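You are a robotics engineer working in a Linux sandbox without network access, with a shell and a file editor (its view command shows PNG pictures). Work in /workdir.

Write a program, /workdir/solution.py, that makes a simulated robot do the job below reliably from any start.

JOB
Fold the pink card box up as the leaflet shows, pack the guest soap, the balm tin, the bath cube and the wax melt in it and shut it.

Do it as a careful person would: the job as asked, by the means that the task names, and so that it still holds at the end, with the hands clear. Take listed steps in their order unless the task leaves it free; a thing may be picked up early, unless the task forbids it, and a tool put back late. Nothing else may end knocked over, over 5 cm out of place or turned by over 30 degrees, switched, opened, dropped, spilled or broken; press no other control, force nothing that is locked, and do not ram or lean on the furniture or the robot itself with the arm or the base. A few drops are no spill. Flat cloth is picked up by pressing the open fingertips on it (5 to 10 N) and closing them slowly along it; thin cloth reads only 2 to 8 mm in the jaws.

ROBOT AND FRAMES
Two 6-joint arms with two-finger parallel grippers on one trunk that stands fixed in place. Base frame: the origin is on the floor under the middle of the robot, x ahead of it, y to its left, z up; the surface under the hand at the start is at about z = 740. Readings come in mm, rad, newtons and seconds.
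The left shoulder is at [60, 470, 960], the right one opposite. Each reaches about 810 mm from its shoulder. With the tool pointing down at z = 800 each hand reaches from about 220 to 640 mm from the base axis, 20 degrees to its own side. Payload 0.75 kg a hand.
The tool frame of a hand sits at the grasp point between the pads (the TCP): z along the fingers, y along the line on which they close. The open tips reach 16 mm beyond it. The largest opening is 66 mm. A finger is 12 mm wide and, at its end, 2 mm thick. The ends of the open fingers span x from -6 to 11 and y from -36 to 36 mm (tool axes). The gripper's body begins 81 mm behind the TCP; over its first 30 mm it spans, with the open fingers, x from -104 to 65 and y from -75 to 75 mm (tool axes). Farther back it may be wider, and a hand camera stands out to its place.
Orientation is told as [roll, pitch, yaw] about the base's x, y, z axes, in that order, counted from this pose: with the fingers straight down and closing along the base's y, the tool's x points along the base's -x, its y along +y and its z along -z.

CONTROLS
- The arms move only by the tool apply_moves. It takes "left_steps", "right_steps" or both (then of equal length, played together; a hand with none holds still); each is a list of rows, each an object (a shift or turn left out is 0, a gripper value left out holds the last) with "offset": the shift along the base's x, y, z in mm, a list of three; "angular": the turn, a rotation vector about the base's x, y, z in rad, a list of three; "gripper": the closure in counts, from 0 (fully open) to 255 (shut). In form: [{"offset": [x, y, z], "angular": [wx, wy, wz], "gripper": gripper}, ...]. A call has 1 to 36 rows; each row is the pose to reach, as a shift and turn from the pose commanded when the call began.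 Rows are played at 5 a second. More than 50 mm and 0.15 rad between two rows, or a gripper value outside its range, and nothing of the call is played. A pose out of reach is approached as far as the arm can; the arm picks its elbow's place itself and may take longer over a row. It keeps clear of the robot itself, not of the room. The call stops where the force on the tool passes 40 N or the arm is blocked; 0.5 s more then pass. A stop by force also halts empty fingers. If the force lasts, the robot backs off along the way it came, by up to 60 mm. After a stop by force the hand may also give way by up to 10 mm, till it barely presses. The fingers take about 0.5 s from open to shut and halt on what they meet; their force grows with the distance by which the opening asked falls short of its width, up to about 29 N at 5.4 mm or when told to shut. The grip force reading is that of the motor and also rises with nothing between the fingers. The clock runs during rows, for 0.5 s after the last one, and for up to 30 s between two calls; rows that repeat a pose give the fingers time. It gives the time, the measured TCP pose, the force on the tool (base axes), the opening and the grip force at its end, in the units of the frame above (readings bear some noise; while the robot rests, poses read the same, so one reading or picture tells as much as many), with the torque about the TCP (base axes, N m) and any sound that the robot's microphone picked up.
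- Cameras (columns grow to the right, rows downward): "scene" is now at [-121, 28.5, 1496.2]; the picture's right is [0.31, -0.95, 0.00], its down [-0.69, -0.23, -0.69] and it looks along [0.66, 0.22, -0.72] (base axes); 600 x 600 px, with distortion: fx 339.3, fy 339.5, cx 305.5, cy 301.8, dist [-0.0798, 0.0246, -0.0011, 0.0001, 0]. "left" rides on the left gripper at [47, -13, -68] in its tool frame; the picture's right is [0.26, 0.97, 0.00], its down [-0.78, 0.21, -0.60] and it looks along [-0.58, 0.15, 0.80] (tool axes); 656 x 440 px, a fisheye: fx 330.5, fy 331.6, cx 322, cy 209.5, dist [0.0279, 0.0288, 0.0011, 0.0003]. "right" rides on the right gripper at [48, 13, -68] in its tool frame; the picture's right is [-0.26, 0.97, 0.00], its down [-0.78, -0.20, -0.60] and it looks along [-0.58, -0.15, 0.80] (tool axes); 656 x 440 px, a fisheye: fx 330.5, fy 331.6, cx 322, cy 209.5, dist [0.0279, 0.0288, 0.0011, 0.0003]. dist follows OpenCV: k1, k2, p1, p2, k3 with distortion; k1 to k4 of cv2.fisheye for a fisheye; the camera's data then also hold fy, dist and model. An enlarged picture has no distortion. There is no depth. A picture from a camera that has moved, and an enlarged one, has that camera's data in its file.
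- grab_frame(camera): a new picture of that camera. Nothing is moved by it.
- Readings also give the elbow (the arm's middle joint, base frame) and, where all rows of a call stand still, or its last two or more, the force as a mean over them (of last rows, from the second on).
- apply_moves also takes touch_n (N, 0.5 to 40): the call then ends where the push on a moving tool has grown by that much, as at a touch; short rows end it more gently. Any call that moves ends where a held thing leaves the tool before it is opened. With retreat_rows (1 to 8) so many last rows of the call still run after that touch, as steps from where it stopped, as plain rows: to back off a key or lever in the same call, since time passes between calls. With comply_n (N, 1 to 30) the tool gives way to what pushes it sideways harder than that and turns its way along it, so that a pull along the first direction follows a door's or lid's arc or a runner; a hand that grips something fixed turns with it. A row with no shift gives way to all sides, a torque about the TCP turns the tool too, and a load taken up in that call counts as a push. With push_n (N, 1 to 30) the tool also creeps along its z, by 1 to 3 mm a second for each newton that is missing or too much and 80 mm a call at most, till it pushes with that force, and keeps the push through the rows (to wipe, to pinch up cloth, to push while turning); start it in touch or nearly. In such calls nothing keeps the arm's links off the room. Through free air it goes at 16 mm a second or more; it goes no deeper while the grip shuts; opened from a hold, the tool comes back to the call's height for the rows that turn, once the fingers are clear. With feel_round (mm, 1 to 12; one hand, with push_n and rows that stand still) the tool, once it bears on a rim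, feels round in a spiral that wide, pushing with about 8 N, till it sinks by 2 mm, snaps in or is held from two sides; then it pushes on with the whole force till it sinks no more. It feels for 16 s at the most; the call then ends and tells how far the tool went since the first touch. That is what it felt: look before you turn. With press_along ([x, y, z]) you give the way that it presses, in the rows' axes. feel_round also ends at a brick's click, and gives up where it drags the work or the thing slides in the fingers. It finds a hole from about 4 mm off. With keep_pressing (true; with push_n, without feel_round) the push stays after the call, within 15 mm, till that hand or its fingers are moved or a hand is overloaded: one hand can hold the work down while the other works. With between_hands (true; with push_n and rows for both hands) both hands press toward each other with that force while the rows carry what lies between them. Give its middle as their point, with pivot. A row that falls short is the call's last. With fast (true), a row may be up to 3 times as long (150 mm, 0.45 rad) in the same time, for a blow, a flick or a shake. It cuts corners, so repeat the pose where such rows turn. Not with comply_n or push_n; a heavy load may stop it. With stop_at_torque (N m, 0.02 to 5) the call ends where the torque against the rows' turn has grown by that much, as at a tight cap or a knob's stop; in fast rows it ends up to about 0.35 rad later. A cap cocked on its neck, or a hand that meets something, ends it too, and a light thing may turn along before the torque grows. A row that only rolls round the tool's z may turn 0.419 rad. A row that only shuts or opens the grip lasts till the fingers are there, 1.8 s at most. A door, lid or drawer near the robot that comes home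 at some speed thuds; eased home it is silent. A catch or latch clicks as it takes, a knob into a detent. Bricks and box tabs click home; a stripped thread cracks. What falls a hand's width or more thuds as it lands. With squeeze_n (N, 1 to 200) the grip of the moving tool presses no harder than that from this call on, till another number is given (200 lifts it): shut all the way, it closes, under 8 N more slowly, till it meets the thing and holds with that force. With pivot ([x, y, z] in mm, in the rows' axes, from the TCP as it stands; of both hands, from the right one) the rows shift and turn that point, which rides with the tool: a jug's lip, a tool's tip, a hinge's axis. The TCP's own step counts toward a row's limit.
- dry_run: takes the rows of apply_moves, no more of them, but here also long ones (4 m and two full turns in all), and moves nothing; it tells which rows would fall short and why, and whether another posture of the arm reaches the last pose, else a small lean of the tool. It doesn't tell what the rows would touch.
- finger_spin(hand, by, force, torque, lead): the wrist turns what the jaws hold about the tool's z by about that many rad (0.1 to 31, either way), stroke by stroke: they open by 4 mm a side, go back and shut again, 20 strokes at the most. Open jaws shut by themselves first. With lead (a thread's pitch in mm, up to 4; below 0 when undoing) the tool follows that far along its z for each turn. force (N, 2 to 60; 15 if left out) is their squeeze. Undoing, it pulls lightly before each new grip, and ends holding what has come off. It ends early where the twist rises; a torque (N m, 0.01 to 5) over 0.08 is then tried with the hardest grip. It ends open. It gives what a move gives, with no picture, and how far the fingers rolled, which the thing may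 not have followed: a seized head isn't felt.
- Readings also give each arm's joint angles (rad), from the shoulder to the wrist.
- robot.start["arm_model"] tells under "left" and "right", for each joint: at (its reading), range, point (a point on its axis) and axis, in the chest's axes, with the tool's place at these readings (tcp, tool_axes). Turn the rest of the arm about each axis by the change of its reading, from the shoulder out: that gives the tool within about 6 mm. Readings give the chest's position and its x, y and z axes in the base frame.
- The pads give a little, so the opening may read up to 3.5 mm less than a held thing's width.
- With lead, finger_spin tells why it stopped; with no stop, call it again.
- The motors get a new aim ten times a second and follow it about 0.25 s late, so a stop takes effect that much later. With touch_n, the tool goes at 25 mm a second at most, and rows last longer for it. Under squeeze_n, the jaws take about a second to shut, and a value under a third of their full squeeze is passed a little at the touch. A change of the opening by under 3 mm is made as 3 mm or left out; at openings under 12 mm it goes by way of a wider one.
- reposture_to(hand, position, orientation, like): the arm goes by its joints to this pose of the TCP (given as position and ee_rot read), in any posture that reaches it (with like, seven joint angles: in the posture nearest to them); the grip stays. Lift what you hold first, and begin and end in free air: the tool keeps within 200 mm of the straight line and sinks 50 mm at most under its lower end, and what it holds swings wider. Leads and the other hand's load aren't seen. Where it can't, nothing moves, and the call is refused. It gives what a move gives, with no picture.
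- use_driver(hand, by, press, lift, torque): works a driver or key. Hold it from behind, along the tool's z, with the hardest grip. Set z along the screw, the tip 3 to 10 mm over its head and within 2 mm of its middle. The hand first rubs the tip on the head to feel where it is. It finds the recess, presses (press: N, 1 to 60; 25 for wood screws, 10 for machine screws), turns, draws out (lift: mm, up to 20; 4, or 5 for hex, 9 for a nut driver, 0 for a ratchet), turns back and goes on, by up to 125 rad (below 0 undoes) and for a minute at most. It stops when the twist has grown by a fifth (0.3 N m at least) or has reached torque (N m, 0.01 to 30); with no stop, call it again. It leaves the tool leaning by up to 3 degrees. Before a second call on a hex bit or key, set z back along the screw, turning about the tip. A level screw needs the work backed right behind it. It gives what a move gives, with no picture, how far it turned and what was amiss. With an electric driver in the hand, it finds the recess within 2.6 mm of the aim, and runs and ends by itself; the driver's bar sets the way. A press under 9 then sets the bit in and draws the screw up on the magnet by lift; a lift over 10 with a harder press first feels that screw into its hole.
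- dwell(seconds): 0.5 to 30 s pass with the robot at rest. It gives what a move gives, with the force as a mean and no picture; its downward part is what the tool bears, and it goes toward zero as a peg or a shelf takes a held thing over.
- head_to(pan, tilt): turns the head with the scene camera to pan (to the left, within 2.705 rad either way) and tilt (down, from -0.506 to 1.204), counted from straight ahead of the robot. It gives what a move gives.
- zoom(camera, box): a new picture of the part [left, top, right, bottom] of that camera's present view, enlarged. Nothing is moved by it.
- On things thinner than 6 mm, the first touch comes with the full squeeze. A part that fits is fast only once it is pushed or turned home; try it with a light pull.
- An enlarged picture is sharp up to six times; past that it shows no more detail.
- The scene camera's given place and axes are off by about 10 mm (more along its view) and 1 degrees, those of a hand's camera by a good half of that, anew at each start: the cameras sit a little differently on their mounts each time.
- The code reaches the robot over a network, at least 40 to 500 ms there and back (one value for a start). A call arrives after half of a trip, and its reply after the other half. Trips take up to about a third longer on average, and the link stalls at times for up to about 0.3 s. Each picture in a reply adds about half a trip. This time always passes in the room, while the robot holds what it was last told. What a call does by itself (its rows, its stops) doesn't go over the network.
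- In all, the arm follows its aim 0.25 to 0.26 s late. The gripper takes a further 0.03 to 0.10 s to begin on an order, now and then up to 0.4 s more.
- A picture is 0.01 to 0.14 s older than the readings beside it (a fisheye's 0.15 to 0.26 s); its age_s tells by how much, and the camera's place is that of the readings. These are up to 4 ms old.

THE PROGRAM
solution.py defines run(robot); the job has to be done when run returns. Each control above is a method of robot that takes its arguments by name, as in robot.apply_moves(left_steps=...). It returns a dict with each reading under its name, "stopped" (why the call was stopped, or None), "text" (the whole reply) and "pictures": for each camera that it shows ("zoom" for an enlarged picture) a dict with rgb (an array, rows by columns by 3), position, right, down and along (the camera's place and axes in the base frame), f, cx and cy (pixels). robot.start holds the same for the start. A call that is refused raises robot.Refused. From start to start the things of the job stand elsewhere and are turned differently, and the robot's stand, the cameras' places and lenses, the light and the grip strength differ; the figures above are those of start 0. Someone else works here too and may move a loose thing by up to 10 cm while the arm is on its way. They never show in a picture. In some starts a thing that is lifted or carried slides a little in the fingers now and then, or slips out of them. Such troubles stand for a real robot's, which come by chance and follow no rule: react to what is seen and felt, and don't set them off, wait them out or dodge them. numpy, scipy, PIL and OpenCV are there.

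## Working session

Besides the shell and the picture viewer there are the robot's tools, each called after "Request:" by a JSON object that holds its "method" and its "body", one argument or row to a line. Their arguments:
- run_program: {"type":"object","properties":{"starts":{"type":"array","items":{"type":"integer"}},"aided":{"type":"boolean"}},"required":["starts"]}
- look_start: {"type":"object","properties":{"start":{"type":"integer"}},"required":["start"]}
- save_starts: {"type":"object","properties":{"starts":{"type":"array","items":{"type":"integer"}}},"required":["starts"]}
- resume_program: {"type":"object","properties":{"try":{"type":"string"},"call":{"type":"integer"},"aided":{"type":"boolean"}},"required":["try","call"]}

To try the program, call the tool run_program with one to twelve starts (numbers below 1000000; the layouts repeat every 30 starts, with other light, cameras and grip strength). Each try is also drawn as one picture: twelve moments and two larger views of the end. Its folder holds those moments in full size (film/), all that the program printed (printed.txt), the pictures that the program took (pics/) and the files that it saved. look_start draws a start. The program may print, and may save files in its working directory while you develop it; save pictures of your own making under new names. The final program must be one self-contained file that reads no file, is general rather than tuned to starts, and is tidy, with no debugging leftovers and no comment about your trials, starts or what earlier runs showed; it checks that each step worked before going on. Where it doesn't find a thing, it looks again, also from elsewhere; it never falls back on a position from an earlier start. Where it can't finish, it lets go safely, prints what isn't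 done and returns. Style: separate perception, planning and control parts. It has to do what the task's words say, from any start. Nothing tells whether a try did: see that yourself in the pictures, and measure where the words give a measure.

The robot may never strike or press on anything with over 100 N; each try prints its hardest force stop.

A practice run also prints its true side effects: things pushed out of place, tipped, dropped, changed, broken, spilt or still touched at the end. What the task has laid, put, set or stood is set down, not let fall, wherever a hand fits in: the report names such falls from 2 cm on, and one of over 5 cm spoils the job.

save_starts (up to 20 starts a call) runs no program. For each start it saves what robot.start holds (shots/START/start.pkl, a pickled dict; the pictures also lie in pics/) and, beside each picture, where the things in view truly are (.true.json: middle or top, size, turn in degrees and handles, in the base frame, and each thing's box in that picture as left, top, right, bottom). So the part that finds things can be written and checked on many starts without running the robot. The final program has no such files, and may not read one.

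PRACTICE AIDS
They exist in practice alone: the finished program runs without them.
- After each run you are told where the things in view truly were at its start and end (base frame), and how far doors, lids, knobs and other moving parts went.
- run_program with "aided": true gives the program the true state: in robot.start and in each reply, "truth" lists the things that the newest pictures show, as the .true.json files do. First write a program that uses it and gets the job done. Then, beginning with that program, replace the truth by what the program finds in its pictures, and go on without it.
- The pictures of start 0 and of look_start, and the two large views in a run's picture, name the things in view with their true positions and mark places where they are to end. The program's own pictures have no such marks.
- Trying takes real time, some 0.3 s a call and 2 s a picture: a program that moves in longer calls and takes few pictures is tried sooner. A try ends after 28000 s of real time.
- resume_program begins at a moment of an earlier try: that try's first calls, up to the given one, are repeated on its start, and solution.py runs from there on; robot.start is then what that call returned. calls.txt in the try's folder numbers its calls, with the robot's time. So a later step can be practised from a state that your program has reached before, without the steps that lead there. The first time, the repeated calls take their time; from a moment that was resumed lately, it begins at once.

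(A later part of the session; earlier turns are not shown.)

```bash
cd /workdir && cat geo.py carton.py core.py
```

```text
from collections import Counter
from contextlib import suppress
from functools import partial
from itertools import product
import cv2
import numpy as np
from scipy.ndimage import gaussian_filter1d,map_coordinates
from scipy.optimize import least_squares
from scipy.spatial import cKDTree
'## Geometry: mm, N and, except for joints and rotation vectors, degrees'
'# A pose of a hand is (position, axes, opening).'
UP=np.array([0.,0.,1.])
DOWNWARD=np.diag([-1.,1.,-1.])
HANDS=('left','right')
OTHER={'left':'right','right':'left'}
OPEN=66.
TIP=16.
TABLE=740.
class Setback(Exception):
    """A step did not go as planned."""
class OutOfReach(Setback):
    """The robot would not take a pose."""
def sin(degrees): return np.sin(np.radians(degrees))
def cos(degrees): return np.cos(np.radians(degrees))
def tan(degrees): return np.tan(np.radians(degrees))
def wrap(degrees): return (degrees+180)%360-180
def unit(vector): return np.asarray(vector,float)/np.linalg.norm(vector)
def cross(a,b): return np.array([a[1]*b[2]-a[2]*b[1],a[2]*b[0]-a[0]*b[2],a[0]*b[1]-a[1]*b[0]])
def turn(vector): return cv2.Rodrigues(np.asarray(vector,float))[0]
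def spin(degrees,axis=UP): return turn(np.radians(degrees)*np.asarray(axis))
def turn_vector(R):
    vector=0.5*np.array([R[2,1]-R[1,2],R[0,2]-R[2,0],R[1,0]-R[0,1]]); sine=np.linalg.norm(vector)
    angle=np.arctan2(sine,0.5*(np.trace(R)-1))
    if angle>3: return cv2.Rodrigues(R)[0].ravel()
    return vector*(angle/sine) if sine>1e-12 else vector
def tool(pointing,closing):
    """Tool axes from the way the fingers point and, roughly, the line on which they close."""
    z=unit(pointing); y=unit(closing-z*np.dot(closing,z))
    return np.array([cross(y,z),y,z]).T
def shifted(pose,by,opening=None): return pose[0]+by,pose[1],pose[2] if opening is None else opening
def opened(pose,opening): return pose[0],pose[1],min(opening,OPEN)
def backed(pose,distance,opening=None): return shifted(pose,-distance*pose[1][:,2],opening)
def between(first,last,share):
    return first[0]+(last[0]-first[0])*share,turn(turn_vector(last[1]@first[1].T)*share)@first[1],first[2]+(last[2]-first[2])*share
def shares(count): return np.arange(1,count+1)/count
def through(keys,step):
    """States on the way from the first key through the others, at most a step apart."""
    keys=np.array(keys,float)
    return [a+(b-a)*t for a,b in zip(keys,keys[1:]) for t in shares(int(np.abs(b-a).max()/step)+1)]
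def sweep(first,last,step=12): return np.linspace(first,last,int(abs(last-first)/step)+2)
def rectangle(length,width): return np.array([(1,1),(-1,1),(-1,-1),(1,-1)])*(length/2,width/2)
def box_points(x,y,z,gap=14):
    grid=np.stack(np.meshgrid(*[sweep(*span,gap) for span in (x,y,z)],indexing='ij'),-1)
    shell=np.ones(grid.shape[:3],bool); shell[1:-1,1:-1,1:-1]=False
    return grid[shell]
_log=None
def log(*a):
    global _log
    if _log is None: _log=open('log.txt','w'); np.set_printoptions(suppress=True,precision=1,linewidth=200)
    print(*a,file=_log,flush=True)
from geo import *
'## The things of the job'
"# The carton's frame lies in the middle of its base: x toward the far side, y toward the front wall."
HALF_CARD=1.4
def mirrored(points): return [(-x,y) for x,y in points[::-1]]
def symmetric(points): return points+mirrored(points)
def panels():
    """Each panel's parent, a point of its crease, the way out from the crease and its outline, all in the flat blank."""
    table={'base':(None,(0,-132.6),(0,1),symmetric([(96.5,-81.5),(96.5,81.5)])),
     'front wall':('base',(0,81.5),(0,1),symmetric([(97.5,81.5),(97.5,132.5)])),
     'wall top':('front wall',(0,132.5),(0,1),symmetric([(94,132.5),(93.7,139.5)])),
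     'inner wall':('wall top',(0,139.5),(0,1),symmetric([(93.7,139.5),(92,188.3),(71,188.3),(69,191.2),(37,191.2),(35,188.3)])),
     'back wall':('base',(0,-81.5),(0,-1),symmetric([(96.5,-132.6),(96.5,-81.5)])),
     'lid':('back wall',(0,-132.6),(0,-1),symmetric([(92,-285.7),(92,-132.6)])),
     'flap':('lid',(0,-285.7),(0,-1),symmetric([(76.5,-327.6),(87,-285.7)]))}
    for end,sign,flip in (('far',1,list),('near',-1,mirrored)):
        side=end+' side'
        table[side]=('base',(96.5*sign,0),(sign,0),flip([(96.5,-78.2),(147.7,-78.2),(147.7,78.2),(96.5,78.2)]))
        table[end+' front ear']=(side,(123*sign,78.2),(0,1),flip([(99.5,78.2),(146,78.2),(146,118.5),(136.5,138),(99.5,138)]))
        table[end+' back ear']=(side,(123*sign,-78.2),(0,-1),flip([(99.5,-136),(136,-136),(146,-116),(146,-78.2),(99.5,-78.2)]))
        table[end+' wing']=('lid',(92*sign,-224),(sign,0),flip([(92,-278),(135.5,-262),(135.5,-186),(123,-163),(112,-149),(102,-141.5),(92,-139)]))
    return table
PANELS=panels()
FRONT=('front wall','wall top','inner wall')
LOCKED={'front wall':90,'wall top':80,'inner wall':100}
CORNERS=('near side','far side','near front ear','far front ear')
BACK=('back wall','lid','flap')
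TRAY=(300,130)
TRAY_FLOOR=746.
TREATS={'guest soap':(60,40,22),'balm tin':(42,42,19),'bath cube':(38,38,24),'wax melt':(50,36,18)}
def on_panel(name,out,along=0):
    """A place on a panel, measured from its crease."""
    _,point,way,_=PANELS[name]
    return [point[0]+out*way[0]-along*way[1],point[1]+out*way[1]+along*way[0],0]
def top_of(name):
    length,width,_=TREATS[name]
    if name=='balm tin': return np.array([(cos(a),sin(a)) for a in range(0,360,20)])*width/2
    return rectangle(length,width)
class Carton:
    """Where the carton lies and how far each crease is bent.

    The base's own angle lifts the front about the lid's crease."""
    def __init__(s,place,yaw,angles=None):
        s.place=np.array(place[:2],float); s.yaw=yaw; s.angles=angles or dict.fromkeys(PANELS,0.)
        s.frames={None:(spin(yaw),np.array([*s.place,TABLE+HALF_CARD]))}
        s.axes,s.centre=s.frame('base')
    def moved(s,place,yaw): return Carton(place,yaw,s.angles)
    def bent(s,angles): return Carton(s.place,s.yaw,{**s.angles,**angles})
    def bent_to(s,names,angles): return s.bent(dict(zip(names,angles)))
    def tilted(s,angle): return s.bent({'base':angle})
    def angles_of(s,names): return tuple(s.angles[name] for name in names)
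    def toward(s,other,share): return s.moved(s.place+share*(other.place-s.place),s.yaw+share*wrap(other.yaw-s.yaw))
    def is_near(s,other,distance,angle): return np.linalg.norm(s.place-other.place)<distance and abs(wrap(s.yaw-other.yaw))<angle
    def frame(s,name):
        """The turn and shift that take a panel from the flat blank to where it is."""
        if name not in s.frames:
            parent,point,out,_=PANELS[name]; R,shift=s.frame(parent)
            point=np.array([*point,0.]); fold=spin(s.angles[name],(out[1],-out[0],0))
            s.frames[name]=R@fold,shift+R@(point-fold@point)
        return s.frames[name]
    def at(s,name,points):
        R,shift=s.frame(name)
        return np.asarray(points,float)@R.T+shift
    def local(s,name,points):
        R,shift=s.frame(name)
        return (points-shift)@R
    def normal(s,name):
        """Out of the panel's inner face."""
        return s.frame(name)[0][:,2]
    def faces(s,eye):
        """The corners of each panel's face that is turned to the eye."""
        return [s.at(name,[(x,y,side) for x,y in outline]) for name,(*_,outline) in PANELS.items() for side in [np.sign(s.local(name,eye)[2])*HALF_CARD]]
    def distance(s,points):
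        """From each point to the nearest panel, taken as a rectangle."""
        nearest=np.inf
        for name,(*_,outline) in PANELS.items():
            local=s.local(name,points); local[...,:2]-=np.clip(local[...,:2],np.min(outline,0),np.max(outline,0))
            nearest=np.minimum(nearest,(local*local).sum(-1))
        return np.sqrt(nearest)-HALF_CARD
    def surface(s,names=tuple(PANELS)[1:]):
        """Points all over these panels."""
        points=[]
        for name in names:
            outline=np.float32(PANELS[name][3]); grid=product(*[sweep(a,b,10) for a,b in zip(outline.min(0),outline.max(0))])
            points.append(s.at(name,[(x,y,0) for x,y in grid if cv2.pointPolygonTest(outline,(float(x),float(y)),True)>-0.1]))
        return np.vstack(points)
    def raised_parts(s):
        points=s.surface()
        return points[points[:,2]>TABLE+9]
from geo import *
'## Control: the arms, their errors and their softness'
JOINTS=[0,1,3,4,5,6]
CHEST=np.array([0,0,960.])
WORK_MIDDLE=np.array([400.,0,800])
'# For each joint: how far friction makes it trail (rad), its sag under load (rad per N m) and its stiffness (N m per rad).'
TRAIL=np.array([4,10.6,7.6,1.2,1.4,4.8])*1e-3
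SAG=np.array([0,2.6,2.7,15,11,0])*1e-3
STIFFNESS=np.array([250,265,227,60,120,20.])
class Chain:
    """The kinematics of an arm as its joints read."""
    def __init__(s,model):
        s.at=np.array(model['at'])[JOINTS]; s.limits=np.array(model['range'])[JOINTS]
        s.points=np.array(model['point'])[JOINTS]+CHEST; s.axes=np.array([unit(axis) for axis in np.array(model['axis'])[JOINTS]])
        s.tcp=np.array(model['tcp'])+CHEST; U,_,V=np.linalg.svd(np.array(model['tool_axes']).T); s.tool_axes=U@V
        tcp,_,points,axes=s.forward(np.zeros(6)); s.sign=np.sign(axes.sum(1)); s.shoulder=points[1]
        upper=points[2]-points[1]; s.upper=np.linalg.norm(upper); s.crook=np.arctan2(upper[0],upper[2])
        s.fore=np.linalg.norm(points[4]-points[2]); s.hand=np.linalg.norm(tcp-points[4])
    def forward(s,q):
        """The tool's position and axes, and each joint's point and axis."""
        R=np.eye(3); shift=np.zeros(3); points=np.empty((6,3)); axes=np.empty((6,3))
        for i in range(6):
            points[i]=R@s.points[i]+shift; axes[i]=R@s.axes[i]
            R=R@turn(s.axes[i]*(q[i]-s.at[i])); shift=points[i]-R@s.points[i]
        return R@s.tcp+shift,R@s.tool_axes,points,axes
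    def inverse(s,position,R):
        """Joint angles with the elbow up and the wrist bent down."""
        wrist=position-s.hand*R[:,2]-s.shoulder
        bend=np.arccos(np.clip((wrist@wrist-s.upper**2-s.fore**2)/(2*s.upper*s.fore),-1,1))
        rise=np.arctan2(np.hypot(*wrist[:2]),wrist[2])-np.arctan2(s.fore*np.sin(bend),s.upper+s.fore*np.cos(bend))
        waist=np.arctan2(wrist[1],wrist[0]); M=turn([0,-rise-bend,0])@turn([0,0,-waist])@R
        return s.sign*[waist,rise-s.crook,bend+s.crook,np.arctan2(M[1,2],M[0,2]),np.arccos(np.clip(M[2,2],-1,1)),np.arctan2(M[2,1],-M[2,0])]
    def room(s,q):
        """How far the joints are from a limit, a straight wrist or a stretched elbow."""
        return min(q[4]-0.15,q[2]-s.crook-0.15,*(s.limits[:,1]-q),*(q-s.limits[:,0]))
    def levers(s,q):
        """Each joint's torque for each newton at the fingertips."""
        position,R,points,axes=s.forward(q)
        return np.cross(axes,position+TIP*R[:,2]-points)*1e-3
    def weight(s,q):
        """Each joint's torque from the weight of the links."""
        _,R,points,axes=s.forward(q); upper,fore=points[2]-points[1],points[4]-points[2]
        links=[(1,0.8,points[1]+0.69*upper),(2,0.32,points[2]+0.35*fore),(3,0.41,points[2]+0.84*fore),(5,0.715,points[4]+R@[-10,0,96])]
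        return np.array([-9.81e-3*sum(mass*cross(axes[i],middle-points[i])[2] for last,mass,middle in links if last>=i) for i in range(6)])
    def command(s,q,force,heading=0):
        """The pose to command so that the joints, heading this way, come to q and the fingertips push with this force."""
        return s.forward(q+TRAIL*heading-SAG*s.weight(q)+s.levers(q)@force/STIFFNESS)[:2]
class Arm:
    """One arm, aimed at true poses.

    Its errors are those of the six joints, of the camera's mount and of its base, with turns in hundredths of a rad."""
    def __init__(s,name,start):
        s.name=name; s.chain=Chain(start['arm_model'][name]); s.errors=np.zeros(18); s.update(start)
        s.aim=s.q; s.heading=np.zeros(6); s.lessons=0; s.opening=OPEN; s.sent=(s.read[0]+8*UP,DOWNWARD)
    def update(s,reply):
        roll,pitch,yaw=reply[s.name+'_ee_rot']
        s.read=np.array(reply[s.name+'_position']),turn([0,0,yaw])@turn([0,pitch,0])@turn([roll,0,0])@DOWNWARD
        s.width=reply[s.name+'_width']; rounded=np.array(reply[s.name+'_joint angles'])[JOINTS]; q=s.chain.inverse(*s.read)
        s.q=q if np.abs(q-rounded).max()<0.01 else rounded
    def true_pose(s,q,errors=None):
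        errors=s.errors if errors is None else errors
        position,R=s.chain.forward(q+errors[:6]/100)[:2]; base=turn(errors[12:15]/100)
        return base@(position-WORK_MIDDLE)+WORK_MIDDLE+errors[15:],base@R
    def goal(s): return (*s.true_pose(s.aim),s.opening)
    def lag(s): return np.linalg.norm(s.true_pose(s.q)[0]-s.goal()[0])
    def joints_for(s,pose):
        base=turn(s.errors[12:15]/100).T
        return s.chain.inverse(base@(pose[0]-s.errors[15:]-WORK_MIDDLE)+WORK_MIDDLE,base@pose[1])-s.errors[:6]/100
    def room_at(s,pose): return s.chain.room(s.joints_for(pose))
    def camera(s,picture,q,errors=None):
        """The true axes and position of the camera that took this picture."""
        errors=s.errors if errors is None else errors
        read_position,read_R=s.chain.forward(q)[:2]; position,R=s.true_pose(q,errors)
        axes=read_R.T@np.array([picture[key] for key in ('right','down','along')]).T
        return R@turn(errors[6:9]/100)@axes,position+R@(read_R.T@(picture['position']-read_position)+errors[9:12])
    def command_for(s,q,force):
        s.heading=np.clip(s.heading+(q-s.aim)/0.002,-1,1); s.aim=q
        return s.chain.command(q,force,s.heading)
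    def force_to_close_in(s):
        """The added force at the fingertips that would take up the present lag."""
        levers=s.chain.levers(s.aim)
        return np.linalg.solve(levers.T@(levers/STIFFNESS[:,None]),levers.T@(s.aim-s.q))
    def learn(s):
        """In free air, what is left of the lag is a bias of the commands."""
        wanted,reached=s.chain.forward(s.aim),s.chain.forward(s.q); s.lessons+=1; gain=max(1/s.lessons,0.15)
        s.sent=s.sent[0]+gain*(reached[0]-wanted[0]),turn(gain*turn_vector(reached[1]@wanted[1].T))@s.sent[1]
    def start_over(s,where_read):
        s.aim=s.q; s.lessons=0; s.sent=s.read if where_read else s.command_for(s.q,np.zeros(3))
def rows_between(first,last,shift,angle):
    turned=np.linalg.norm(turn_vector(last[1]@first[1].T))
    return max(1,int(np.ceil(max(np.linalg.norm(last[0]-first[0])/shift,turned/angle))))
class Motion:
    """Moves both arms; a move that is stopped or out of reach raises a Setback."""
    def __init__(s,robot):
        s.robot=robot; s.arms={hand:Arm(hand,robot.start) for hand in HANDS}; s.heard=''
    def joints(s,hand,pose):
        q=s.arms[hand].joints_for(pose)
        if s.arms[hand].chain.room(q)<-0.04: raise Setback(f'the {hand} hand cannot reach')
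        return q
    def go(s,**goals):
        """Through free air, straight in the joints."""
        ways={hand:s.joints(hand,goal)-s.arms[hand].aim for hand,goal in goals.items()}
        rows=int(max(np.abs(way/[.08,.08,.1,.14,.14,.14]).max() for way in ways.values()))+2
        s.play({hand:[(s.arms[hand].aim+way*t,goals[hand][2],np.zeros(3)) for t in [*shares(rows),1]] for hand,way in ways.items()})
        for hand in goals: s.arms[hand].learn()
    def move(s,step=30,wait=0,force=None,**options):
        """Along straight lines through each hand's poses, with one force for a hand or one for each pose."""
        paths={hand:options.pop(hand) for hand in HANDS if hand in options}
        tracks={hand:[] for hand in paths}; last={hand:s.arms[hand].goal() for hand in paths}
        for i in range(max(map(len,paths.values()))):
            poses={hand:path[min(i,len(path)-1)] for hand,path in paths.items()}
            rows=max(rows_between(last[hand],poses[hand],step,0.12) for hand in paths)
            for hand in paths:
                loads=np.reshape((force or {}).get(hand,np.zeros(3)),(-1,3)); before,load=loads[np.clip([i-1,i],0,len(loads)-1)]
                for t in shares(rows):
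                    pose=between(last[hand],poses[hand],t); tracks[hand].append((s.joints(hand,pose),pose[2],before+(load-before)*t))
            last=poses
        s.play({hand:track+track[-1:]*wait for hand,track in tracks.items()},**options)
    def persist(s,**move):
        """A move that is taken up again, straight toward its end, if it is stopped."""
        for _ in range(4):
            try: return s.move(**move)
            except Setback:
                move={**move,**{hand:move[hand][-1:] for hand in HANDS if hand in move}}
                move['force']={hand:np.reshape(loads,(-1,3))[-1] for hand,loads in move.get('force',{}).items()}
        s.move(**move)
    def insist(s,hand,pose,load,most):
        """Pushes toward the pose, as much harder as the arm lags."""
        for _ in range(2):
            load=load+0.7*s.arms[hand].force_to_close_in(); load=load*min(1,most/np.linalg.norm(load))
            s.move(**{hand:[pose]},force={hand:load})
    def play(s,tracks,**options):
        """Sends tracks of joint angles, opening and force as rows."""
        rows={hand:[] for hand in tracks}; last={hand:(*s.arms[hand].sent,s.arms[hand].opening) for hand in tracks}
        for states in zip(*tracks.values()):
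            poses={hand:(*s.arms[hand].command_for(q,force),opening) for hand,(q,opening,force) in zip(tracks,states)}
            count=max(rows_between(last[hand],poses[hand],49,0.148) for hand in tracks)
            for hand in tracks: rows[hand]+=[between(last[hand],poses[hand],t) for t in shares(count)]
            last=poses
        while any(rows.values()):
            steps={}
            for hand in tracks:
                arm=s.arms[hand]; batch,rows[hand]=rows[hand][:36],rows[hand][36:]
                steps[hand+'_steps']=[{'offset':(position-arm.sent[0]).tolist(),'angular':turn_vector(R@arm.sent[1].T).tolist(),'gripper':int(round(255*(1-opening/OPEN)))} for position,R,opening in batch]
                arm.sent,arm.opening=batch[-1][:2],batch[-1][2]
            reply=s.robot.apply_moves(**steps,**options); s.heard+=''.join(line for line in reply['text'].split('\n') if line.startswith('heard'))
            for arm in s.arms.values(): arm.update(reply)
            short='out of reach' in reply['text']
            if short or reply['stopped']:
                for hand in tracks if short else HANDS: s.arms[hand].start_over(where_read=not short)
                raise OutOfReach('a pose was out of reach') if short else Setback(reply['stopped'])
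```

```bash
cd /workdir && cat plan.py
```

```text
from carton import *
'## Planning: the shape of the hand, and poses on the carton'
PAD_MIDDLE=2.
'# The edge and the top of the plate that the arms stand on.'
PLATE_X,PLATE_Z=176.,843.
BODY=np.vstack([box_points(*spans) for spans in (((-22,20),(-77,77),(-102,-77)),((-43,12),(-22,22),(-150,-90)),((-120,-62),(-25,25),(-145,-98)),((38,65),(-15,15),(-97,-60)),((-43,25),(-36,36),(-215,-145)))])
def finger_shape(heights,count):
    """Points on the pad and the back of a finger, which tapers over its last 66 mm."""
    taper=np.minimum(heights/66,1)
    return np.array([(x,y,TIP-height) for height,t in zip(heights,taper) for x in np.linspace(-5-25*t,7+20*t,count) for y in (6.5*t,2+25*t)])
FINGER=finger_shape(np.linspace(0,89,12),3)
FINE_FINGER=finger_shape(np.linspace(0,59.4,41),9)
def finger_points(pose,finger,shape=FINE_FINGER): return (shape+[0,pose[2]/2,0])*[1,finger,1]@pose[1].T+pose[0]
def hand_points(pose,without_tips=0):
    shape=FINGER[FINGER[:,2]<=TIP-without_tips]
    return np.vstack([finger_points(pose,1,shape),finger_points(pose,-1,shape),BODY@pose[1].T+pose[0]])
def off_plate(points): return np.maximum(points[...,0]-PLATE_X,points[...,2]-PLATE_Z)
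def leaning(lean,azimuth,yaw):
    """Tool axes with the wrist leaning toward the azimuth."""
    return spin(lean,(-sin(azimuth),cos(azimuth),0))@spin(yaw)@DOWNWARD
PARKED={'left':(np.array([320,430,950.]),leaning(10,90,0)),'right':(np.array([330,-450,930.]),leaning(15,-90,0))}
def fingertip_at(point,R,opening=0,finger=0): return point-R@[PAD_MIDDLE,finger*opening/2,TIP],R,opening
def touching(point,R):
    """The shut fingertips rest on a level surface at this point."""
    lowest=min(R[2]@[x-PAD_MIDDLE,y,0] for x in (-6,10) for y in (-2,2))
    return fingertip_at(point-lowest*UP,R)
def carried(pose,old,new):
    """The pose that goes along with a carton that is moved."""
    R=new.axes@old.axes.T
    return new.centre+R@(pose[0]-old.centre),R@pose[1],pose[2]
def gap(carton,name,points,beyond=0):
    """How far the points stay off the panel's outer face."""
    local=carton.local(name,points); outline=np.array(PANELS[name][3])
    over=((local[:,:2]>=outline.min(0)-beyond)&(local[:,:2]<=outline.max(0)+beyond)).all(1)
    return -HALF_CARD-local[over,2].max() if over.any() else np.inf
def pushing(carton,name,place,R,opening=0,finger=0,off=0):
    """A finger (both, if 0) bears on the panel's outer face."""
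    pose=fingertip_at(carton.at(name,place),R,opening,finger)
    points=np.vstack([finger_points(pose,each) for each in ([finger] if finger else [-1,1])])
    return shifted(pose,(gap(carton,name,points)-off)*carton.normal(name))
def pinching(carton,name,place,pointing,flip):
    """The jaws lie on both faces of a panel and point as nearly as they can in the given way."""
    normal=carton.normal(name)
    return fingertip_at(carton.at(name,place),tool(pointing-normal*(pointing@normal),flip*normal))
def from_front(carton,slope,lean,flip):
    """Tool axes that point back and down, closing in the plane of the lid's swing."""
    return tool(carton.axes@[tan(lean),-cos(slope),-sin(slope)],flip*carton.axes@[0,-sin(slope),cos(slope)])
def viewing(target,yaw,dip,bank):
    """The hand's camera looks at the target."""
    R=spin(yaw)@turn(np.radians([bank,dip,0]))@DOWNWARD
    return target-R@([47,0,-68]+235*unit([-0.45,0,0.89])),R,OPEN
def gripping(foot,height,yaw,lean,flip,opening):
    """On a treat that stands on this point, with the wrist leaning toward the yaw and the jaws closing across it."""
    along=spin(yaw)[:,0]
    return fingertip_at(foot+(0.3*height+7*sin(lean))*UP,tool(-tan(lean)*along-UP,flip*cross(along,UP)),opening)
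'## Planning: the strokes that bend the creases'
'# Card springs back, so each crease is bent well past the angle at which it is to rest.'
class Fork:
    """The jaws slide over the lifted edge of a panel, take it by its faces and turn it."""
    WIDTHS={'far side':51.2,'near side':51.2,'flap':41.9,'inner wall':48.8}
    def __init__(s,name,along,start,lean,flip):
        s.name,s.along,s.start,s.lean,s.flip=name,along,start,lean,flip; s.depth=32
    def bent(s,carton,angle):
        if s.name=='inner wall': return carton.bent_to(FRONT,angle*np.array([0.3,0.35,0.35]))
        return carton.bent({s.name:angle})
    def axes(s,carton):
        """Out from the crease, along it and across the card."""
        x,y=PANELS[s.name][2]
        return np.array([[x,y,0],[-y,x,0],UP])@carton.frame(s.name)[0].T
    def edge(s,carton): return carton.at(s.name,on_panel(s.name,s.WIDTHS[s.name],s.along))
    def pose(s,carton,opening=0,across=0):
        out,along,normal=s.axes(carton); R=tool(-cos(s.lean)*out-sin(s.lean)*along,s.flip*normal)
        return fingertip_at(s.edge(carton)-s.depth*out+across*normal+UP,R,opening)
    def measure_depth(s,carton,pose):
        """The card may have slid away from the closing jaws."""
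        s.depth=np.clip(s.depth+(s.pose(carton)[0]-pose[0])@s.axes(carton)[0],15,36)
    def arc(s,carton,first,last,step=12): return [s.pose(s.bent(carton,angle)) for angle in sweep(first,last,step)]
    def approach(s,carton):
        """With open jaws, till the lower finger lies under the edge."""
        bent=s.bent(carton.tilted(0),s.start); slope=s.axes(bent)[0]
        pose=shifted(s.pose(bent,OPEN,OPEN/2-2),s.edge(carton)-s.edge(bent)-UP)
        lowest=min(finger_points(pose,finger)[:,2].min() for finger in (1,-1))
        pose=shifted(pose,max(0,TABLE+1.5-lowest)/slope[2]*slope); out=(s.depth*cos(s.start)+10)*unit(slope*[1,1,0])
        return [shifted(pose,out+40*UP),shifted(pose,out),pose]
'# Keys: the three creases of the front, and loads back and down.'
FRONT_CREASING=[(16,18,18,0,0),(50,14,14,3,-3),(16,40,14,11,4),(12,70,14,11,4),(0,98,14,12,12),(0,98,14,12,12),(58,45,4,3,-2),(58,45,4,3,-2),(28,48,4,0,0)]
def scoop_stroke(carton,slant):
    """A pad lifts the flap's edge, by friction while it lies flat and from below once it stands off the table.

    The first pose lies beside the edge."""
    edge=[*on_panel('flap',41.9,-30)[:2],-HALF_CARD]; inward=carton.axes[:,1]
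    height=carton.at('flap',edge)[2]-TABLE; back,lid,flap=carton.angles_of(BACK) if height>=7 else (0,0,0)
    tilts,depth,push,down=((5,5),0,12,4*UP) if height<7 else ((slant,30),min(12,height-1),8,0*UP)
    def pose(rise):
        lifted=carton.bent_to(BACK,(back+(12-back)*np.tanh(rise/16),lid+rise,flap)); tilt=np.interp(rise,[0,16],tilts)
        R=tool(sin(tilt)*inward-cos(tilt)*UP,inward)
        return fingertip_at(lifted.at('flap',edge)+depth*R[:,2],R,OPEN,-1)
    rises=(60-lid)*np.linspace(0,1,11)**1.4; beside=shifted(pose(0),-(9+depth*tilts[0]/30)*inward)
    loads=np.outer(np.interp(rises,[0,20],[push,12]),inward)
    return [beside,*map(pose,rises)],[-down,loads[0]-down,*loads[1:]]
def side_stroke(carton,name,lean,swing,roll):
    """The shut fingertips press a raised side over onto the base."""
    R=leaning(lean,carton.yaw+swing,carton.yaw+roll); angles=sweep(min(carton.angles[name],95),159)
    def pose(angle,off=0): return pushing(carton.bent({name:angle}),name,[PANELS[name][2][0]*np.interp(angle,[50,100],[144,136.5]),25,0],R,off=off)
    loads=[np.interp(angle,[angles[0],100,135,150],[0,8,10,21])*carton.bent({name:angle}).normal(name) for angle in angles]
    return [pose(angles[0],10)]+[pose(angle) for angle in angles],loads
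def ear_stroke(carton,name,last,out,pointing,flip):
    """The jaws take an ear from above and swing it round.

    A front ear is got over the slot by leaning its side out, a back ear over the lid's corner by a pull upward.
    Keys: ear, side, rise of the hand and load upward."""
    side=PANELS[name][0]; place=[PANELS[side][2][0]*131.5,PANELS[name][2][1]*(78.2+out),0]
    first,upright=carton.angles[name],min(carton.angles[side],89); leant=min(upright-4,80)
    keys=[(first,upright,0,0)]
    if 'front' in name: keys+=[(max(first,55),leant,2,0),(110,leant,2,0)]
    elif first<20: keys+=[(first+5,upright,4,7),(25,upright,4,7),(50,upright,2,0)]
    keys+=[(last,upright,2,0),(last,upright,2,0),(last-50,upright,2,0)]; states=keys[:1]+through(keys,13)
    path=[shifted(pinching(carton.bent_to((name,side),state),name,place,pointing,flip),state[2]*UP) for state in states]
    return path,[state[3]*UP for state in states]
def stand_stroke(carton,lean,flip):
    """The shut fingertips get under the front wall's upper edge and stand the wall up against the ears."""
    R=from_front(carton,52,lean,flip); angles=sweep(max(carton.angles['front wall'],16),90,10)
    def pose(angle):
        out=51-np.interp(angle,[18,60],[9,15])*cos(73-angle)
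        return pushing(carton.bent({'front wall':angle}),'front wall',on_panel('front wall',out,-20),R)
    path=[pose(angle) for angle in angles]
    return [shifted(path[0],14*carton.axes[:,1]),*path],[0*UP]+[np.interp(angle,[angles[0],50,90],[0,-9,-13])*carton.axes[:,1] for angle in angles]
def roll_stroke(carton,lean,flip):
    """The fingers stand the front wall up, curl the rest over the ears and close on the double wall.

    Before the curl the inner finger eases off, so that ears that it has dragged inward spring back.
    A front that is curled already is stood up by the outer finger from the start.
    Keys: the three creases, tilt of the hand, slack of the outer finger, loads back and down, and the inner finger's place."""
    now=carton.angles_of(FRONT)
    keys=np.array([(*now,42,60,0,0,26),(58,70,8,44,25,6,3,26),(72,76,9,48,0,9,4,28),(88,74,9,46,0,12,2,31),(89,56,6,52,0,12,0,38),(89,85,14,24,0,8,8,38),(89,92,25,8,1,4,10,40),(89,95,45,-4,1,1,10,41),(89,95,60,-8,1,0,9,41),(90,75,105,-8,-6,-3,3,40)])
    keys[1:-1,:3]=np.maximum(keys[1:-1,:3],np.minimum(now,(90,95,60)))
    if now[2]>35: keys[1:-1,4]=0
    def pose(state,off=0):
        bent=carton.bent_to(FRONT,state); tilt,slack=state[3:5]; R=from_front(carton,90-tilt,lean,-flip); closing=-flip*R[:,1]
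        wide=pushing(bent,'inner wall',on_panel('inner wall',state[7]),R,OPEN,-flip,off)
        spare=gap(bent,'front wall',finger_points(wide,flip),np.interp(tilt,[-8,5],[4,150]))-slack
        too_low=(TABLE+9-finger_points(wide,flip)[:,2].min())/max(0.3,closing[2])
        spare=np.clip(max(spare/max(0.3,closing@bent.normal('front wall')),too_low),0,OPEN)
        return shifted(wide,closing*spare/2,OPEN-spare)
    states=[a+(b-a)*t for a,b in zip(keys,keys[1:]) for t in shares(2)]
    return [pose(keys[0],10)]+[pose(state) for state in states],[carton.axes@[0,-state[5],-state[6]] for state in states]
def rocking(carton,grip):
    """A grip on the double wall, with the wrist leaning out and then in."""
    along,ahead=carton.axes.T[:2]; closing,pointing=grip[1].T[1:]
    upright=tool(pointing-ahead*(pointing@ahead),np.sign(closing@ahead)*ahead)
    return [fingertip_at(grip[0]+grip[1]@[PAD_MIDDLE,0,TIP],spin(tilt,along)@upright) for tilt in (-6,6)]
def pull_stroke(carton,with_flap,slack,lean,flip):
    """The jaws take the flap and crease the lid and the back wall by a pull; then they may fold the flap.

    Keys: back wall, lid, flap, and loads ahead and up."""
    back,lid,flap=carton.angles_of(BACK); fork=Fork('flap',0,0,lean,flip)
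    keys=[(back,max(lid,45-back-flap),flap,0,0),(18,52,slack,2,6),(45,40,slack,1,8),(72,24,slack,1,9)]
    keys+=[(30,68,slack,1,-4),(22,16,105,0,0),(36,30,58,0,0)] if with_flap else [(32,28,slack,0,0)]
    start=carton.bent_to(BACK,keys[0]); states=through(keys,12)
    ready=shifted(fork.pose(start,OPEN,OPEN/2-5),fork.edge(carton)-fork.edge(start))
    return [ready]+[fork.pose(carton.bent_to(BACK,state)) for state in [keys[0]]+states],[carton.axes@[0,*state[3:]] for state in states]
def wing_stroke(carton,name,whole,lean,flip):
    """The jaws take a wing by its end and turn it; then they may lay the lid on the table and press the wing over.

    Keys: the lid's rise (%), wing, roll and lean of the hand, opening, and loads inward and down."""
    sign=PANELS[name][2][0]; place=[sign*122,-244.6,0]; back,lid,now=carton.angles_of([*BACK[:2],name])
    lift=max(0,54-back-lid) if back+lid>30 else 0; lid+=lift
    def pose(state):
        rise,angle,roll,slant,opening=state[:5]
        bent=carton.bent({'back wall':back*max(0,0.013*rise-0.3),'lid':lid*rise/100,name:angle}); axes=bent.bent({name:roll}).frame(name)[0]
        R=tool(axes@[-sign*sin(slant),cos(slant),0],flip*axes[:,2])
        return pushing(bent,name,place,R,opening,-flip) if opening else fingertip_at(bent.at(name,place),R)
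    keys=[(100,now,now,lean,0,0,0),(100,95,95,lean,0,0,0)]
    if whole: keys+=[(0,105,105,100,0,0,4),(0,120,120,103,0,1,6),(0,125,112,103,12,4,10),(0,135,102,100,24,4,13),(0,148,95,97,30,3,15),(0,162,92,95,30,3,20),(0,125,90,95,30,0,0),(0,92,90,95,34,0,0)]
    else: keys+=[(100,115,115,lean,0,0,0),(100,62,62,lean,0,0,0)]
    states=through(keys,14); lifted=carton.bent({'lid':lid})
    ready=shifted(pose(keys[0]),carton.at(name,place)-lifted.at(name,place)+min(13,2*lift)*lifted.normal(name),44)
    return [ready]+[pose(state) for state in [keys[0]]+states],[carton.axes@[-sign*state[5],0,-state[6]] for state in states]
def swing_stroke(carton,lean,roll):
    """The shut fingertips push low on the lid till it hangs over the box.

    Keys: back wall, lid, slope of the hand, and loads ahead and up."""
    keys=[(*carton.angles_of(BACK[:2]),20,0,0),(45,38,22,4,1),(77,42,26,5,-1),(89,47,30,6,-3),(89,63,35,4,-5)]
    def pose(state,off=0):
        level,down=cos(state[2]),sin(state[2])
        R=tool(carton.axes@[sin(lean)*level,cos(lean)*level,-down],carton.axes@[0,down,level])@spin(roll)
        return pushing(carton.bent_to(BACK[:2],state),'lid',on_panel('lid',72,-45*np.radians(lean)),R,off=off)
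    states=through(keys,8)
    return [pose(keys[0],6)]+[pose(state) for state in states],[carton.axes@[0,*state[3:]] for state in states]
def tuck_stroke(carton,lean,flip):
    """One finger folds the flap in and then meets the front wall, while the other presses the lid down flush.

    Keys: back wall, lid, flap, and loads back and down."""
    keys=[(*carton.angles_of(BACK),0,3),(88,65,70,3,3),(88,66,88,7,3),(88,68,106,10,3),(88,74,106,10,4),(88,80,104,10,5)]
    def folding(state):
        bent=carton.bent_to(BACK,state)
        poses=[pushing(bent,'flap',on_panel('flap',27),from_front(carton,slope,lean,flip),38,-flip) for slope in range(90,40,-2)]
        return min(poses,key=lambda pose:abs(gap(bent,'lid',finger_points(pose,flip),20)))
    def pressing(angle,slope): return pushing(carton.bent_to(BACK,(88,angle)),'lid',on_panel('lid',120),from_front(carton,slope,lean,flip),38,flip)
    path=[folding(state) for state in keys]+[pressing(81,75),pressing(84,90),pressing(92,92)]
    return path,[carton.axes@[0,-back,-down] for *_,back,down in keys+[(0,5),(0,5),(0,8)]]
'## Planning: the choice of stations, postures and routes'
FLIPS=(1,-1)
ROLLS=(0,90,180,270)
LIFTS=(0,30,60,100,150)
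SLOTS={'guest soap':(-40,-33),'balm tin':(40,-30),'bath cube':(40,27),'wax melt':(-40,27)}
def front_station(room):
    """Where the left hand reaches the sides and the front, between the robot, the tray and the leaflet."""
    yaw=35 if room.edge>275 else 30; ahead,left,_=Carton((0,0),yaw).surface().max(0)
    return Carton((min(max(room.edge+100,375),room.leaflet-ahead-4),min(-40,room.tray_right-left-9)),yaw)
def back_station(room):
    """Where the right hand reaches the back wall, the wings and the flap."""
    return Carton((410,min(0,room.tray_right-150)),-22)
class Planner:
    """Chooses among the ways to hold the hand the one that keeps best clear."""
    def __init__(s,arms): s.arms=arms; s.obstacles=np.zeros((0,3)); s.latest={}; s.refused=Counter()
    def margin(s,hand,poses,tree,floor,weight):
        """The least room on the way; the robot checks its own body against the command, which lies lower under a weight."""
        arm=s.arms[hand]; postures=[arm.joints_for(pose) for pose in poses]
        if np.abs(np.diff(postures,axis=0)).max()>2: return -100
        worst=min(30,150*min(map(arm.chain.room,postures)))
        for pose,q in zip(poses,postures):
            if worst<=floor: break
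            points=hand_points(pose,without_tips=20); nearest=tree.query(points,distance_upper_bound=40)[0].min()
            position,R=arm.chain.command(q,-weight*UP); plate=min(off_plate(points).min(),off_plate(BODY@R.T+position).min()+3)
            worst=min(worst,2*plate,2.5*(points[-len(BODY):,2].min()-TABLE-3),1.5*(nearest-4))
        return worst
    def best(s,hand,options,poses_for,cost,avoid=(),weight=0):
        """The option whose poses keep farthest from joint limits and obstacles, less its cost."""
        tree=cKDTree(np.vstack([s.obstacles,hand_points(s.arms[OTHER[hand]].goal()),*avoid])); top,chosen=-np.inf,None
        for price,option in sorted((cost(*option)+12*s.refused[hand,option],option) for option in options):
            floor=max(top+price,-3)
            if floor>=30: break
            margin=s.margin(hand,poses_for(*option),tree,floor,weight)
            if margin>floor: top,chosen=margin-price,option
        if chosen is None: raise Setback(f'the {hand} hand has no room')
        log('  plan',hand,chosen,'margin %.0f'%(top+cost(*chosen)))
        s.latest[hand]=chosen
        return chosen
    def shun_latest(s): s.refused.update(s.latest.items())
    def route(s,hand,end,carton,other_pose):
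        """How far to rise before a free move and to come down after it, so that the hand keeps clear."""
        arm=s.arms[hand]; start=arm.goal(); tree=cKDTree(np.vstack([s.obstacles,hand_points(other_pose)])); top,chosen=-np.inf,None
        for lifts in sorted(product(LIFTS,LIFTS),key=sum):
            first,last=(arm.joints_for(shifted(pose,lift*UP)) for pose,lift in zip((start,end),lifts))
            if any(lift and arm.chain.room(q)<0.05 for lift,q in zip(lifts,(first,last))): continue
            postures=np.linspace(first,last,int(np.abs(last-first).max()/0.15)+8)
            points=np.stack([hand_points((*arm.true_pose(q),max(start[2],end[2])))[::2] for q in postures])
            nearest=np.min([carton.distance(points),tree.query(points,distance_upper_bound=40)[0],points[...,2]-TABLE,off_plate(points)+15],0)
            from_ends=np.minimum(*(np.linalg.norm(points-points[i],axis=2) for i in (0,-1)))
            score=(nearest-np.minimum(22,8+0.25*from_ends)).min()
            if score>top: top,chosen=score,lifts
            if top>0: break
        if top<-4: log('  !! route',hand,chosen,round(top))
        return chosen
    def tour(s,hand,blank):
        """Poses from which the hand's camera sees the blank, in postures that differ as much as they can."""
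        arm=s.arms[hand]; tree=cKDTree(s.obstacles); middle=15 if hand=='left' else -135; poses=[]
        for yaw,dip,bank,x,y in product(range(-180,180,30),(-10,10,30),(-30,0,30),(-60,40),(-60,60)):
            pose=viewing(blank.at('base',[x,middle+y,0]),yaw,dip,bank); points=hand_points(pose)
            if arm.room_at(pose)>0.2 and points[:,0].min()>PLATE_X-20 and points[:,2].min()>TABLE+70 and tree.query(points,distance_upper_bound=70)[0].min()>60: poses.append(pose)
        postures=np.array([arm.joints_for(pose) for pose in poses]); chosen=[postures[:,5].argmax()]
        for _ in range(9): chosen.append(np.linalg.norm(postures[:,None]-postures[chosen],axis=2).min(1).argmax())
        return [poses[i] for i in sorted(chosen[:6],key=lambda i:postures[i,5])+chosen[6:]]
    def overlook(s,place,carton):
        """A pose from which the left hand's camera sees the table round this place."""
        def pose(yaw,dip): return viewing(place+40*UP,yaw,dip,0)
        return pose(*s.best('left',product(range(-90,91,30),(10,25)),lambda *option:[pose(*option)]*2,lambda yaw,dip:-0.1*dip,[carton.surface()]))
    def press(s,hand,spots,weight,avoid=(),headroom=70,then=lambda pose:[]):
        """A pose for the shut fingertips on one of the spots, the first ones preferred."""
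        outward=90 if hand=='left' else -90
        def pose(i,lean,swing,roll): return touching(spots[i]+HALF_CARD*UP,leaning(lean,outward+swing,outward+swing+roll))
        options=[option for option in product(range(len(spots)),(0,20,30,38,46),(-60,-30,0,30,60),ROLLS) if option[1] or not option[2]]
        return pose(*s.best(hand,options,lambda *option:[pose(*option),shifted(pose(*option),headroom*UP),*then(pose(*option))],lambda i,lean,*_:2*i+0.09*lean,avoid,weight))
    def slide(s,blank,goal,edge):
        """How far toward the goal the blank can be dragged at once, and where the fingertips press for it."""
        ahead=[(60,160),(0,110),(70,110),(50,45)] if sum(blank.angles_of(FRONT))<15 else [(0,45),(0,20),(40,20)]
        behind=[(0,-305),(60,-270),(70,-200)] if blank.angles['lid']<6 else [(30,-118),(0,-118)]
        def pose(hand,places,stops):
            spots=[spot for spot in blank.at('base',[(*place,0) for place in places]) if spot[0]>edge+15]
            return s.press(hand,spots,13,[blank.raised_parts()],then=lambda pose:[carried(pose,blank,stop) for stop in stops])
        for share in (1,0.6,0.3):
            stops=[blank.toward(goal,t*share*48/max(40,abs(wrap(goal.yaw-blank.yaw)))) for t in shares(5)]
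            with suppress(Setback): return stops[-1],{hand:pose(hand,places,stops) for hand,places in zip(HANDS,(ahead,behind))}
        raise Setback('the hands have no room to drag the blank')
    def fork(s,hand,carton,name,alongs,starts,last,later=()):
        """A grip on the lifted edge that can turn the panel to its last angle and follow it into the later states."""
        def poses(*option):
            fork=Fork(name,*option)
            return fork.approach(carton)+fork.arc(carton.tilted(0),fork.start,last,25)+[fork.pose(state) for state in later]
        return Fork(name,*s.best(hand,product(alongs,starts,range(-35,36,7),FLIPS),poses,lambda along,start,lean,flip:0.14*abs(lean)+0.35*start))
    def stroke(s,hand,make,options,cost,entry=lambda pose:[]):
        """The best of the strokes that make gives for these options."""
        def poses(*option):
            path=make(*option)[0]
            return entry(path[0])+path[::2]
        return make(*s.best(hand,options,poses,cost))
    def scoop(s,carton):
        return s.stroke('right',partial(scoop_stroke,carton),product((30,20,12,5)),lambda slant:-0.4*slant)
    def side(s,carton,name):
        return s.stroke('left',partial(side_stroke,carton,name),product((10,20),(90,60,30),range(0,360,30)),lambda lean,swing,roll:0.17*lean-0.05*swing)
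    def ear(s,hand,carton,name,last):
        away=unit((carton.at(name,on_panel(name,0))-s.arms[hand].chain.shoulder)*[1,1,0])
        def make(out,lean,swing,flip): return ear_stroke(carton,name,last,out,tan(lean)*spin(swing)@away-UP,flip)
        options=product((45,34,25),(0,10,20,30),range(-160,161,40),FLIPS)
        return s.stroke(hand,make,options,lambda out,lean,swing,flip:0.26*lean+0.02*abs(swing)-0.5*(out-45),lambda pose:[backed(pose,45,30),opened(pose,30)])
    def stand(s,carton):
        return s.stroke('left',partial(stand_stroke,carton),product((-20,-10,0,10,20),FLIPS),lambda lean,flip:0.35*abs(lean),lambda pose:[backed(pose,35)])
    def roll(s,carton):
        return s.stroke('left',partial(roll_stroke,carton),product((-20,-10,0,10,20),FLIPS),lambda lean,flip:0.35*abs(lean),lambda pose:[shifted(pose,70*UP)])
    def wall_grip(s,carton,goal):
        """A pinch on the locked front wall that can take the box to the goal."""
        def pose(lean,flip): return pinching(carton,'front wall',[0,103.5,3.5],carton.axes@[tan(lean),0,-1],flip)
        return pose(*s.best('left',product((0,-15,15),FLIPS),lambda *option:[pose(*option),carried(pose(*option),carton,goal)],lambda lean,flip:0.17*abs(lean)))
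    def pull(s,carton,with_flap):
        options=product((0,10,20,30),(-30,-15,0,15,30),FLIPS)
        return s.stroke('right',partial(pull_stroke,carton,with_flap),options,lambda slack,lean,flip:0.17*abs(lean)+0.2*abs(slack-carton.angles['flap']))
    def wing(s,carton,name,whole):
        leans=(18,25,35) if sum(carton.angles_of(BACK[:2]))>30 else (60,80,100)
        return s.stroke('right',partial(wing_stroke,carton,name,whole),product(leans,FLIPS),lambda lean,flip:-0.1*lean,lambda pose:[backed(pose,45)])
    def swing(s,carton):
        def cost(lean,roll): return 0.17*abs(lean)-3*min(12,carton.distance(hand_points(swing_stroke(carton,lean,roll)[0][0],30)).min())
        return s.stroke('right',partial(swing_stroke,carton),product((-45,-30,-15),(240,270,300)),cost)
    def tuck(s,carton):
        """A pose that holds the front wall down, and the lean and flip with which the same hand then tucks the flap in."""
        def holding(*way): return touching(carton.at('base',[0,78,53]),from_front(carton,42,*way))
        hanging=carton.bent_to(BACK,(88,55,50))
        way=s.best('left',product((-15,0,15),FLIPS),lambda *way:[holding(*way)]+tuck_stroke(hanging,*way)[0][::2],lambda lean,flip:0.17*abs(lean))
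        return holding(*way),way
    def transfer(s,carton,name,treats):
        """The poses at which a treat is picked up and put down in its slot."""
        *sides,height=TREATS[name]; foot,yaw=treats[name]; slot=carton.at('base',[*SLOTS[name],HALF_CARD])
        others=[place+box_points(*[(-side/2,side/2) for side in TREATS[other][:2]],(0,TREATS[other][2]),6)@spin(angle).T for other,(place,angle) in treats.items() if other!=name]
        tree=cKDTree(np.vstack([carton.surface(),*others]))
        def poses(turned,facing,lean,flip):
            width=sides[0 if turned%180==90 else 1]
            return gripping(foot,height,yaw+turned,lean,flip,min(OPEN,width+22)),gripping(slot,height,carton.yaw+facing,lean,flip,width+10)
        def cost(turned,facing,lean,flip):
            pick,put=poses(turned,facing,lean,flip); tips=np.vstack([finger_points(pose,finger) for pose in (pick,put) for finger in FLIPS])
            return 0.4*lean+put[2]/2-4*min(6,tree.query(tips)[0].min())
        turns=[turned for turned in range(0,360,30 if name=='balm tin' else 90) if turned%180!=90 or sides[0]<52]
        options=product(turns,(90,180),(0,10,20),FLIPS)
        return poses(*s.best('left',options,lambda *option:[shifted(pose,rise*UP) for pose in poses(*option) for rise in (0,70)],cost,[tree.data]))
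```

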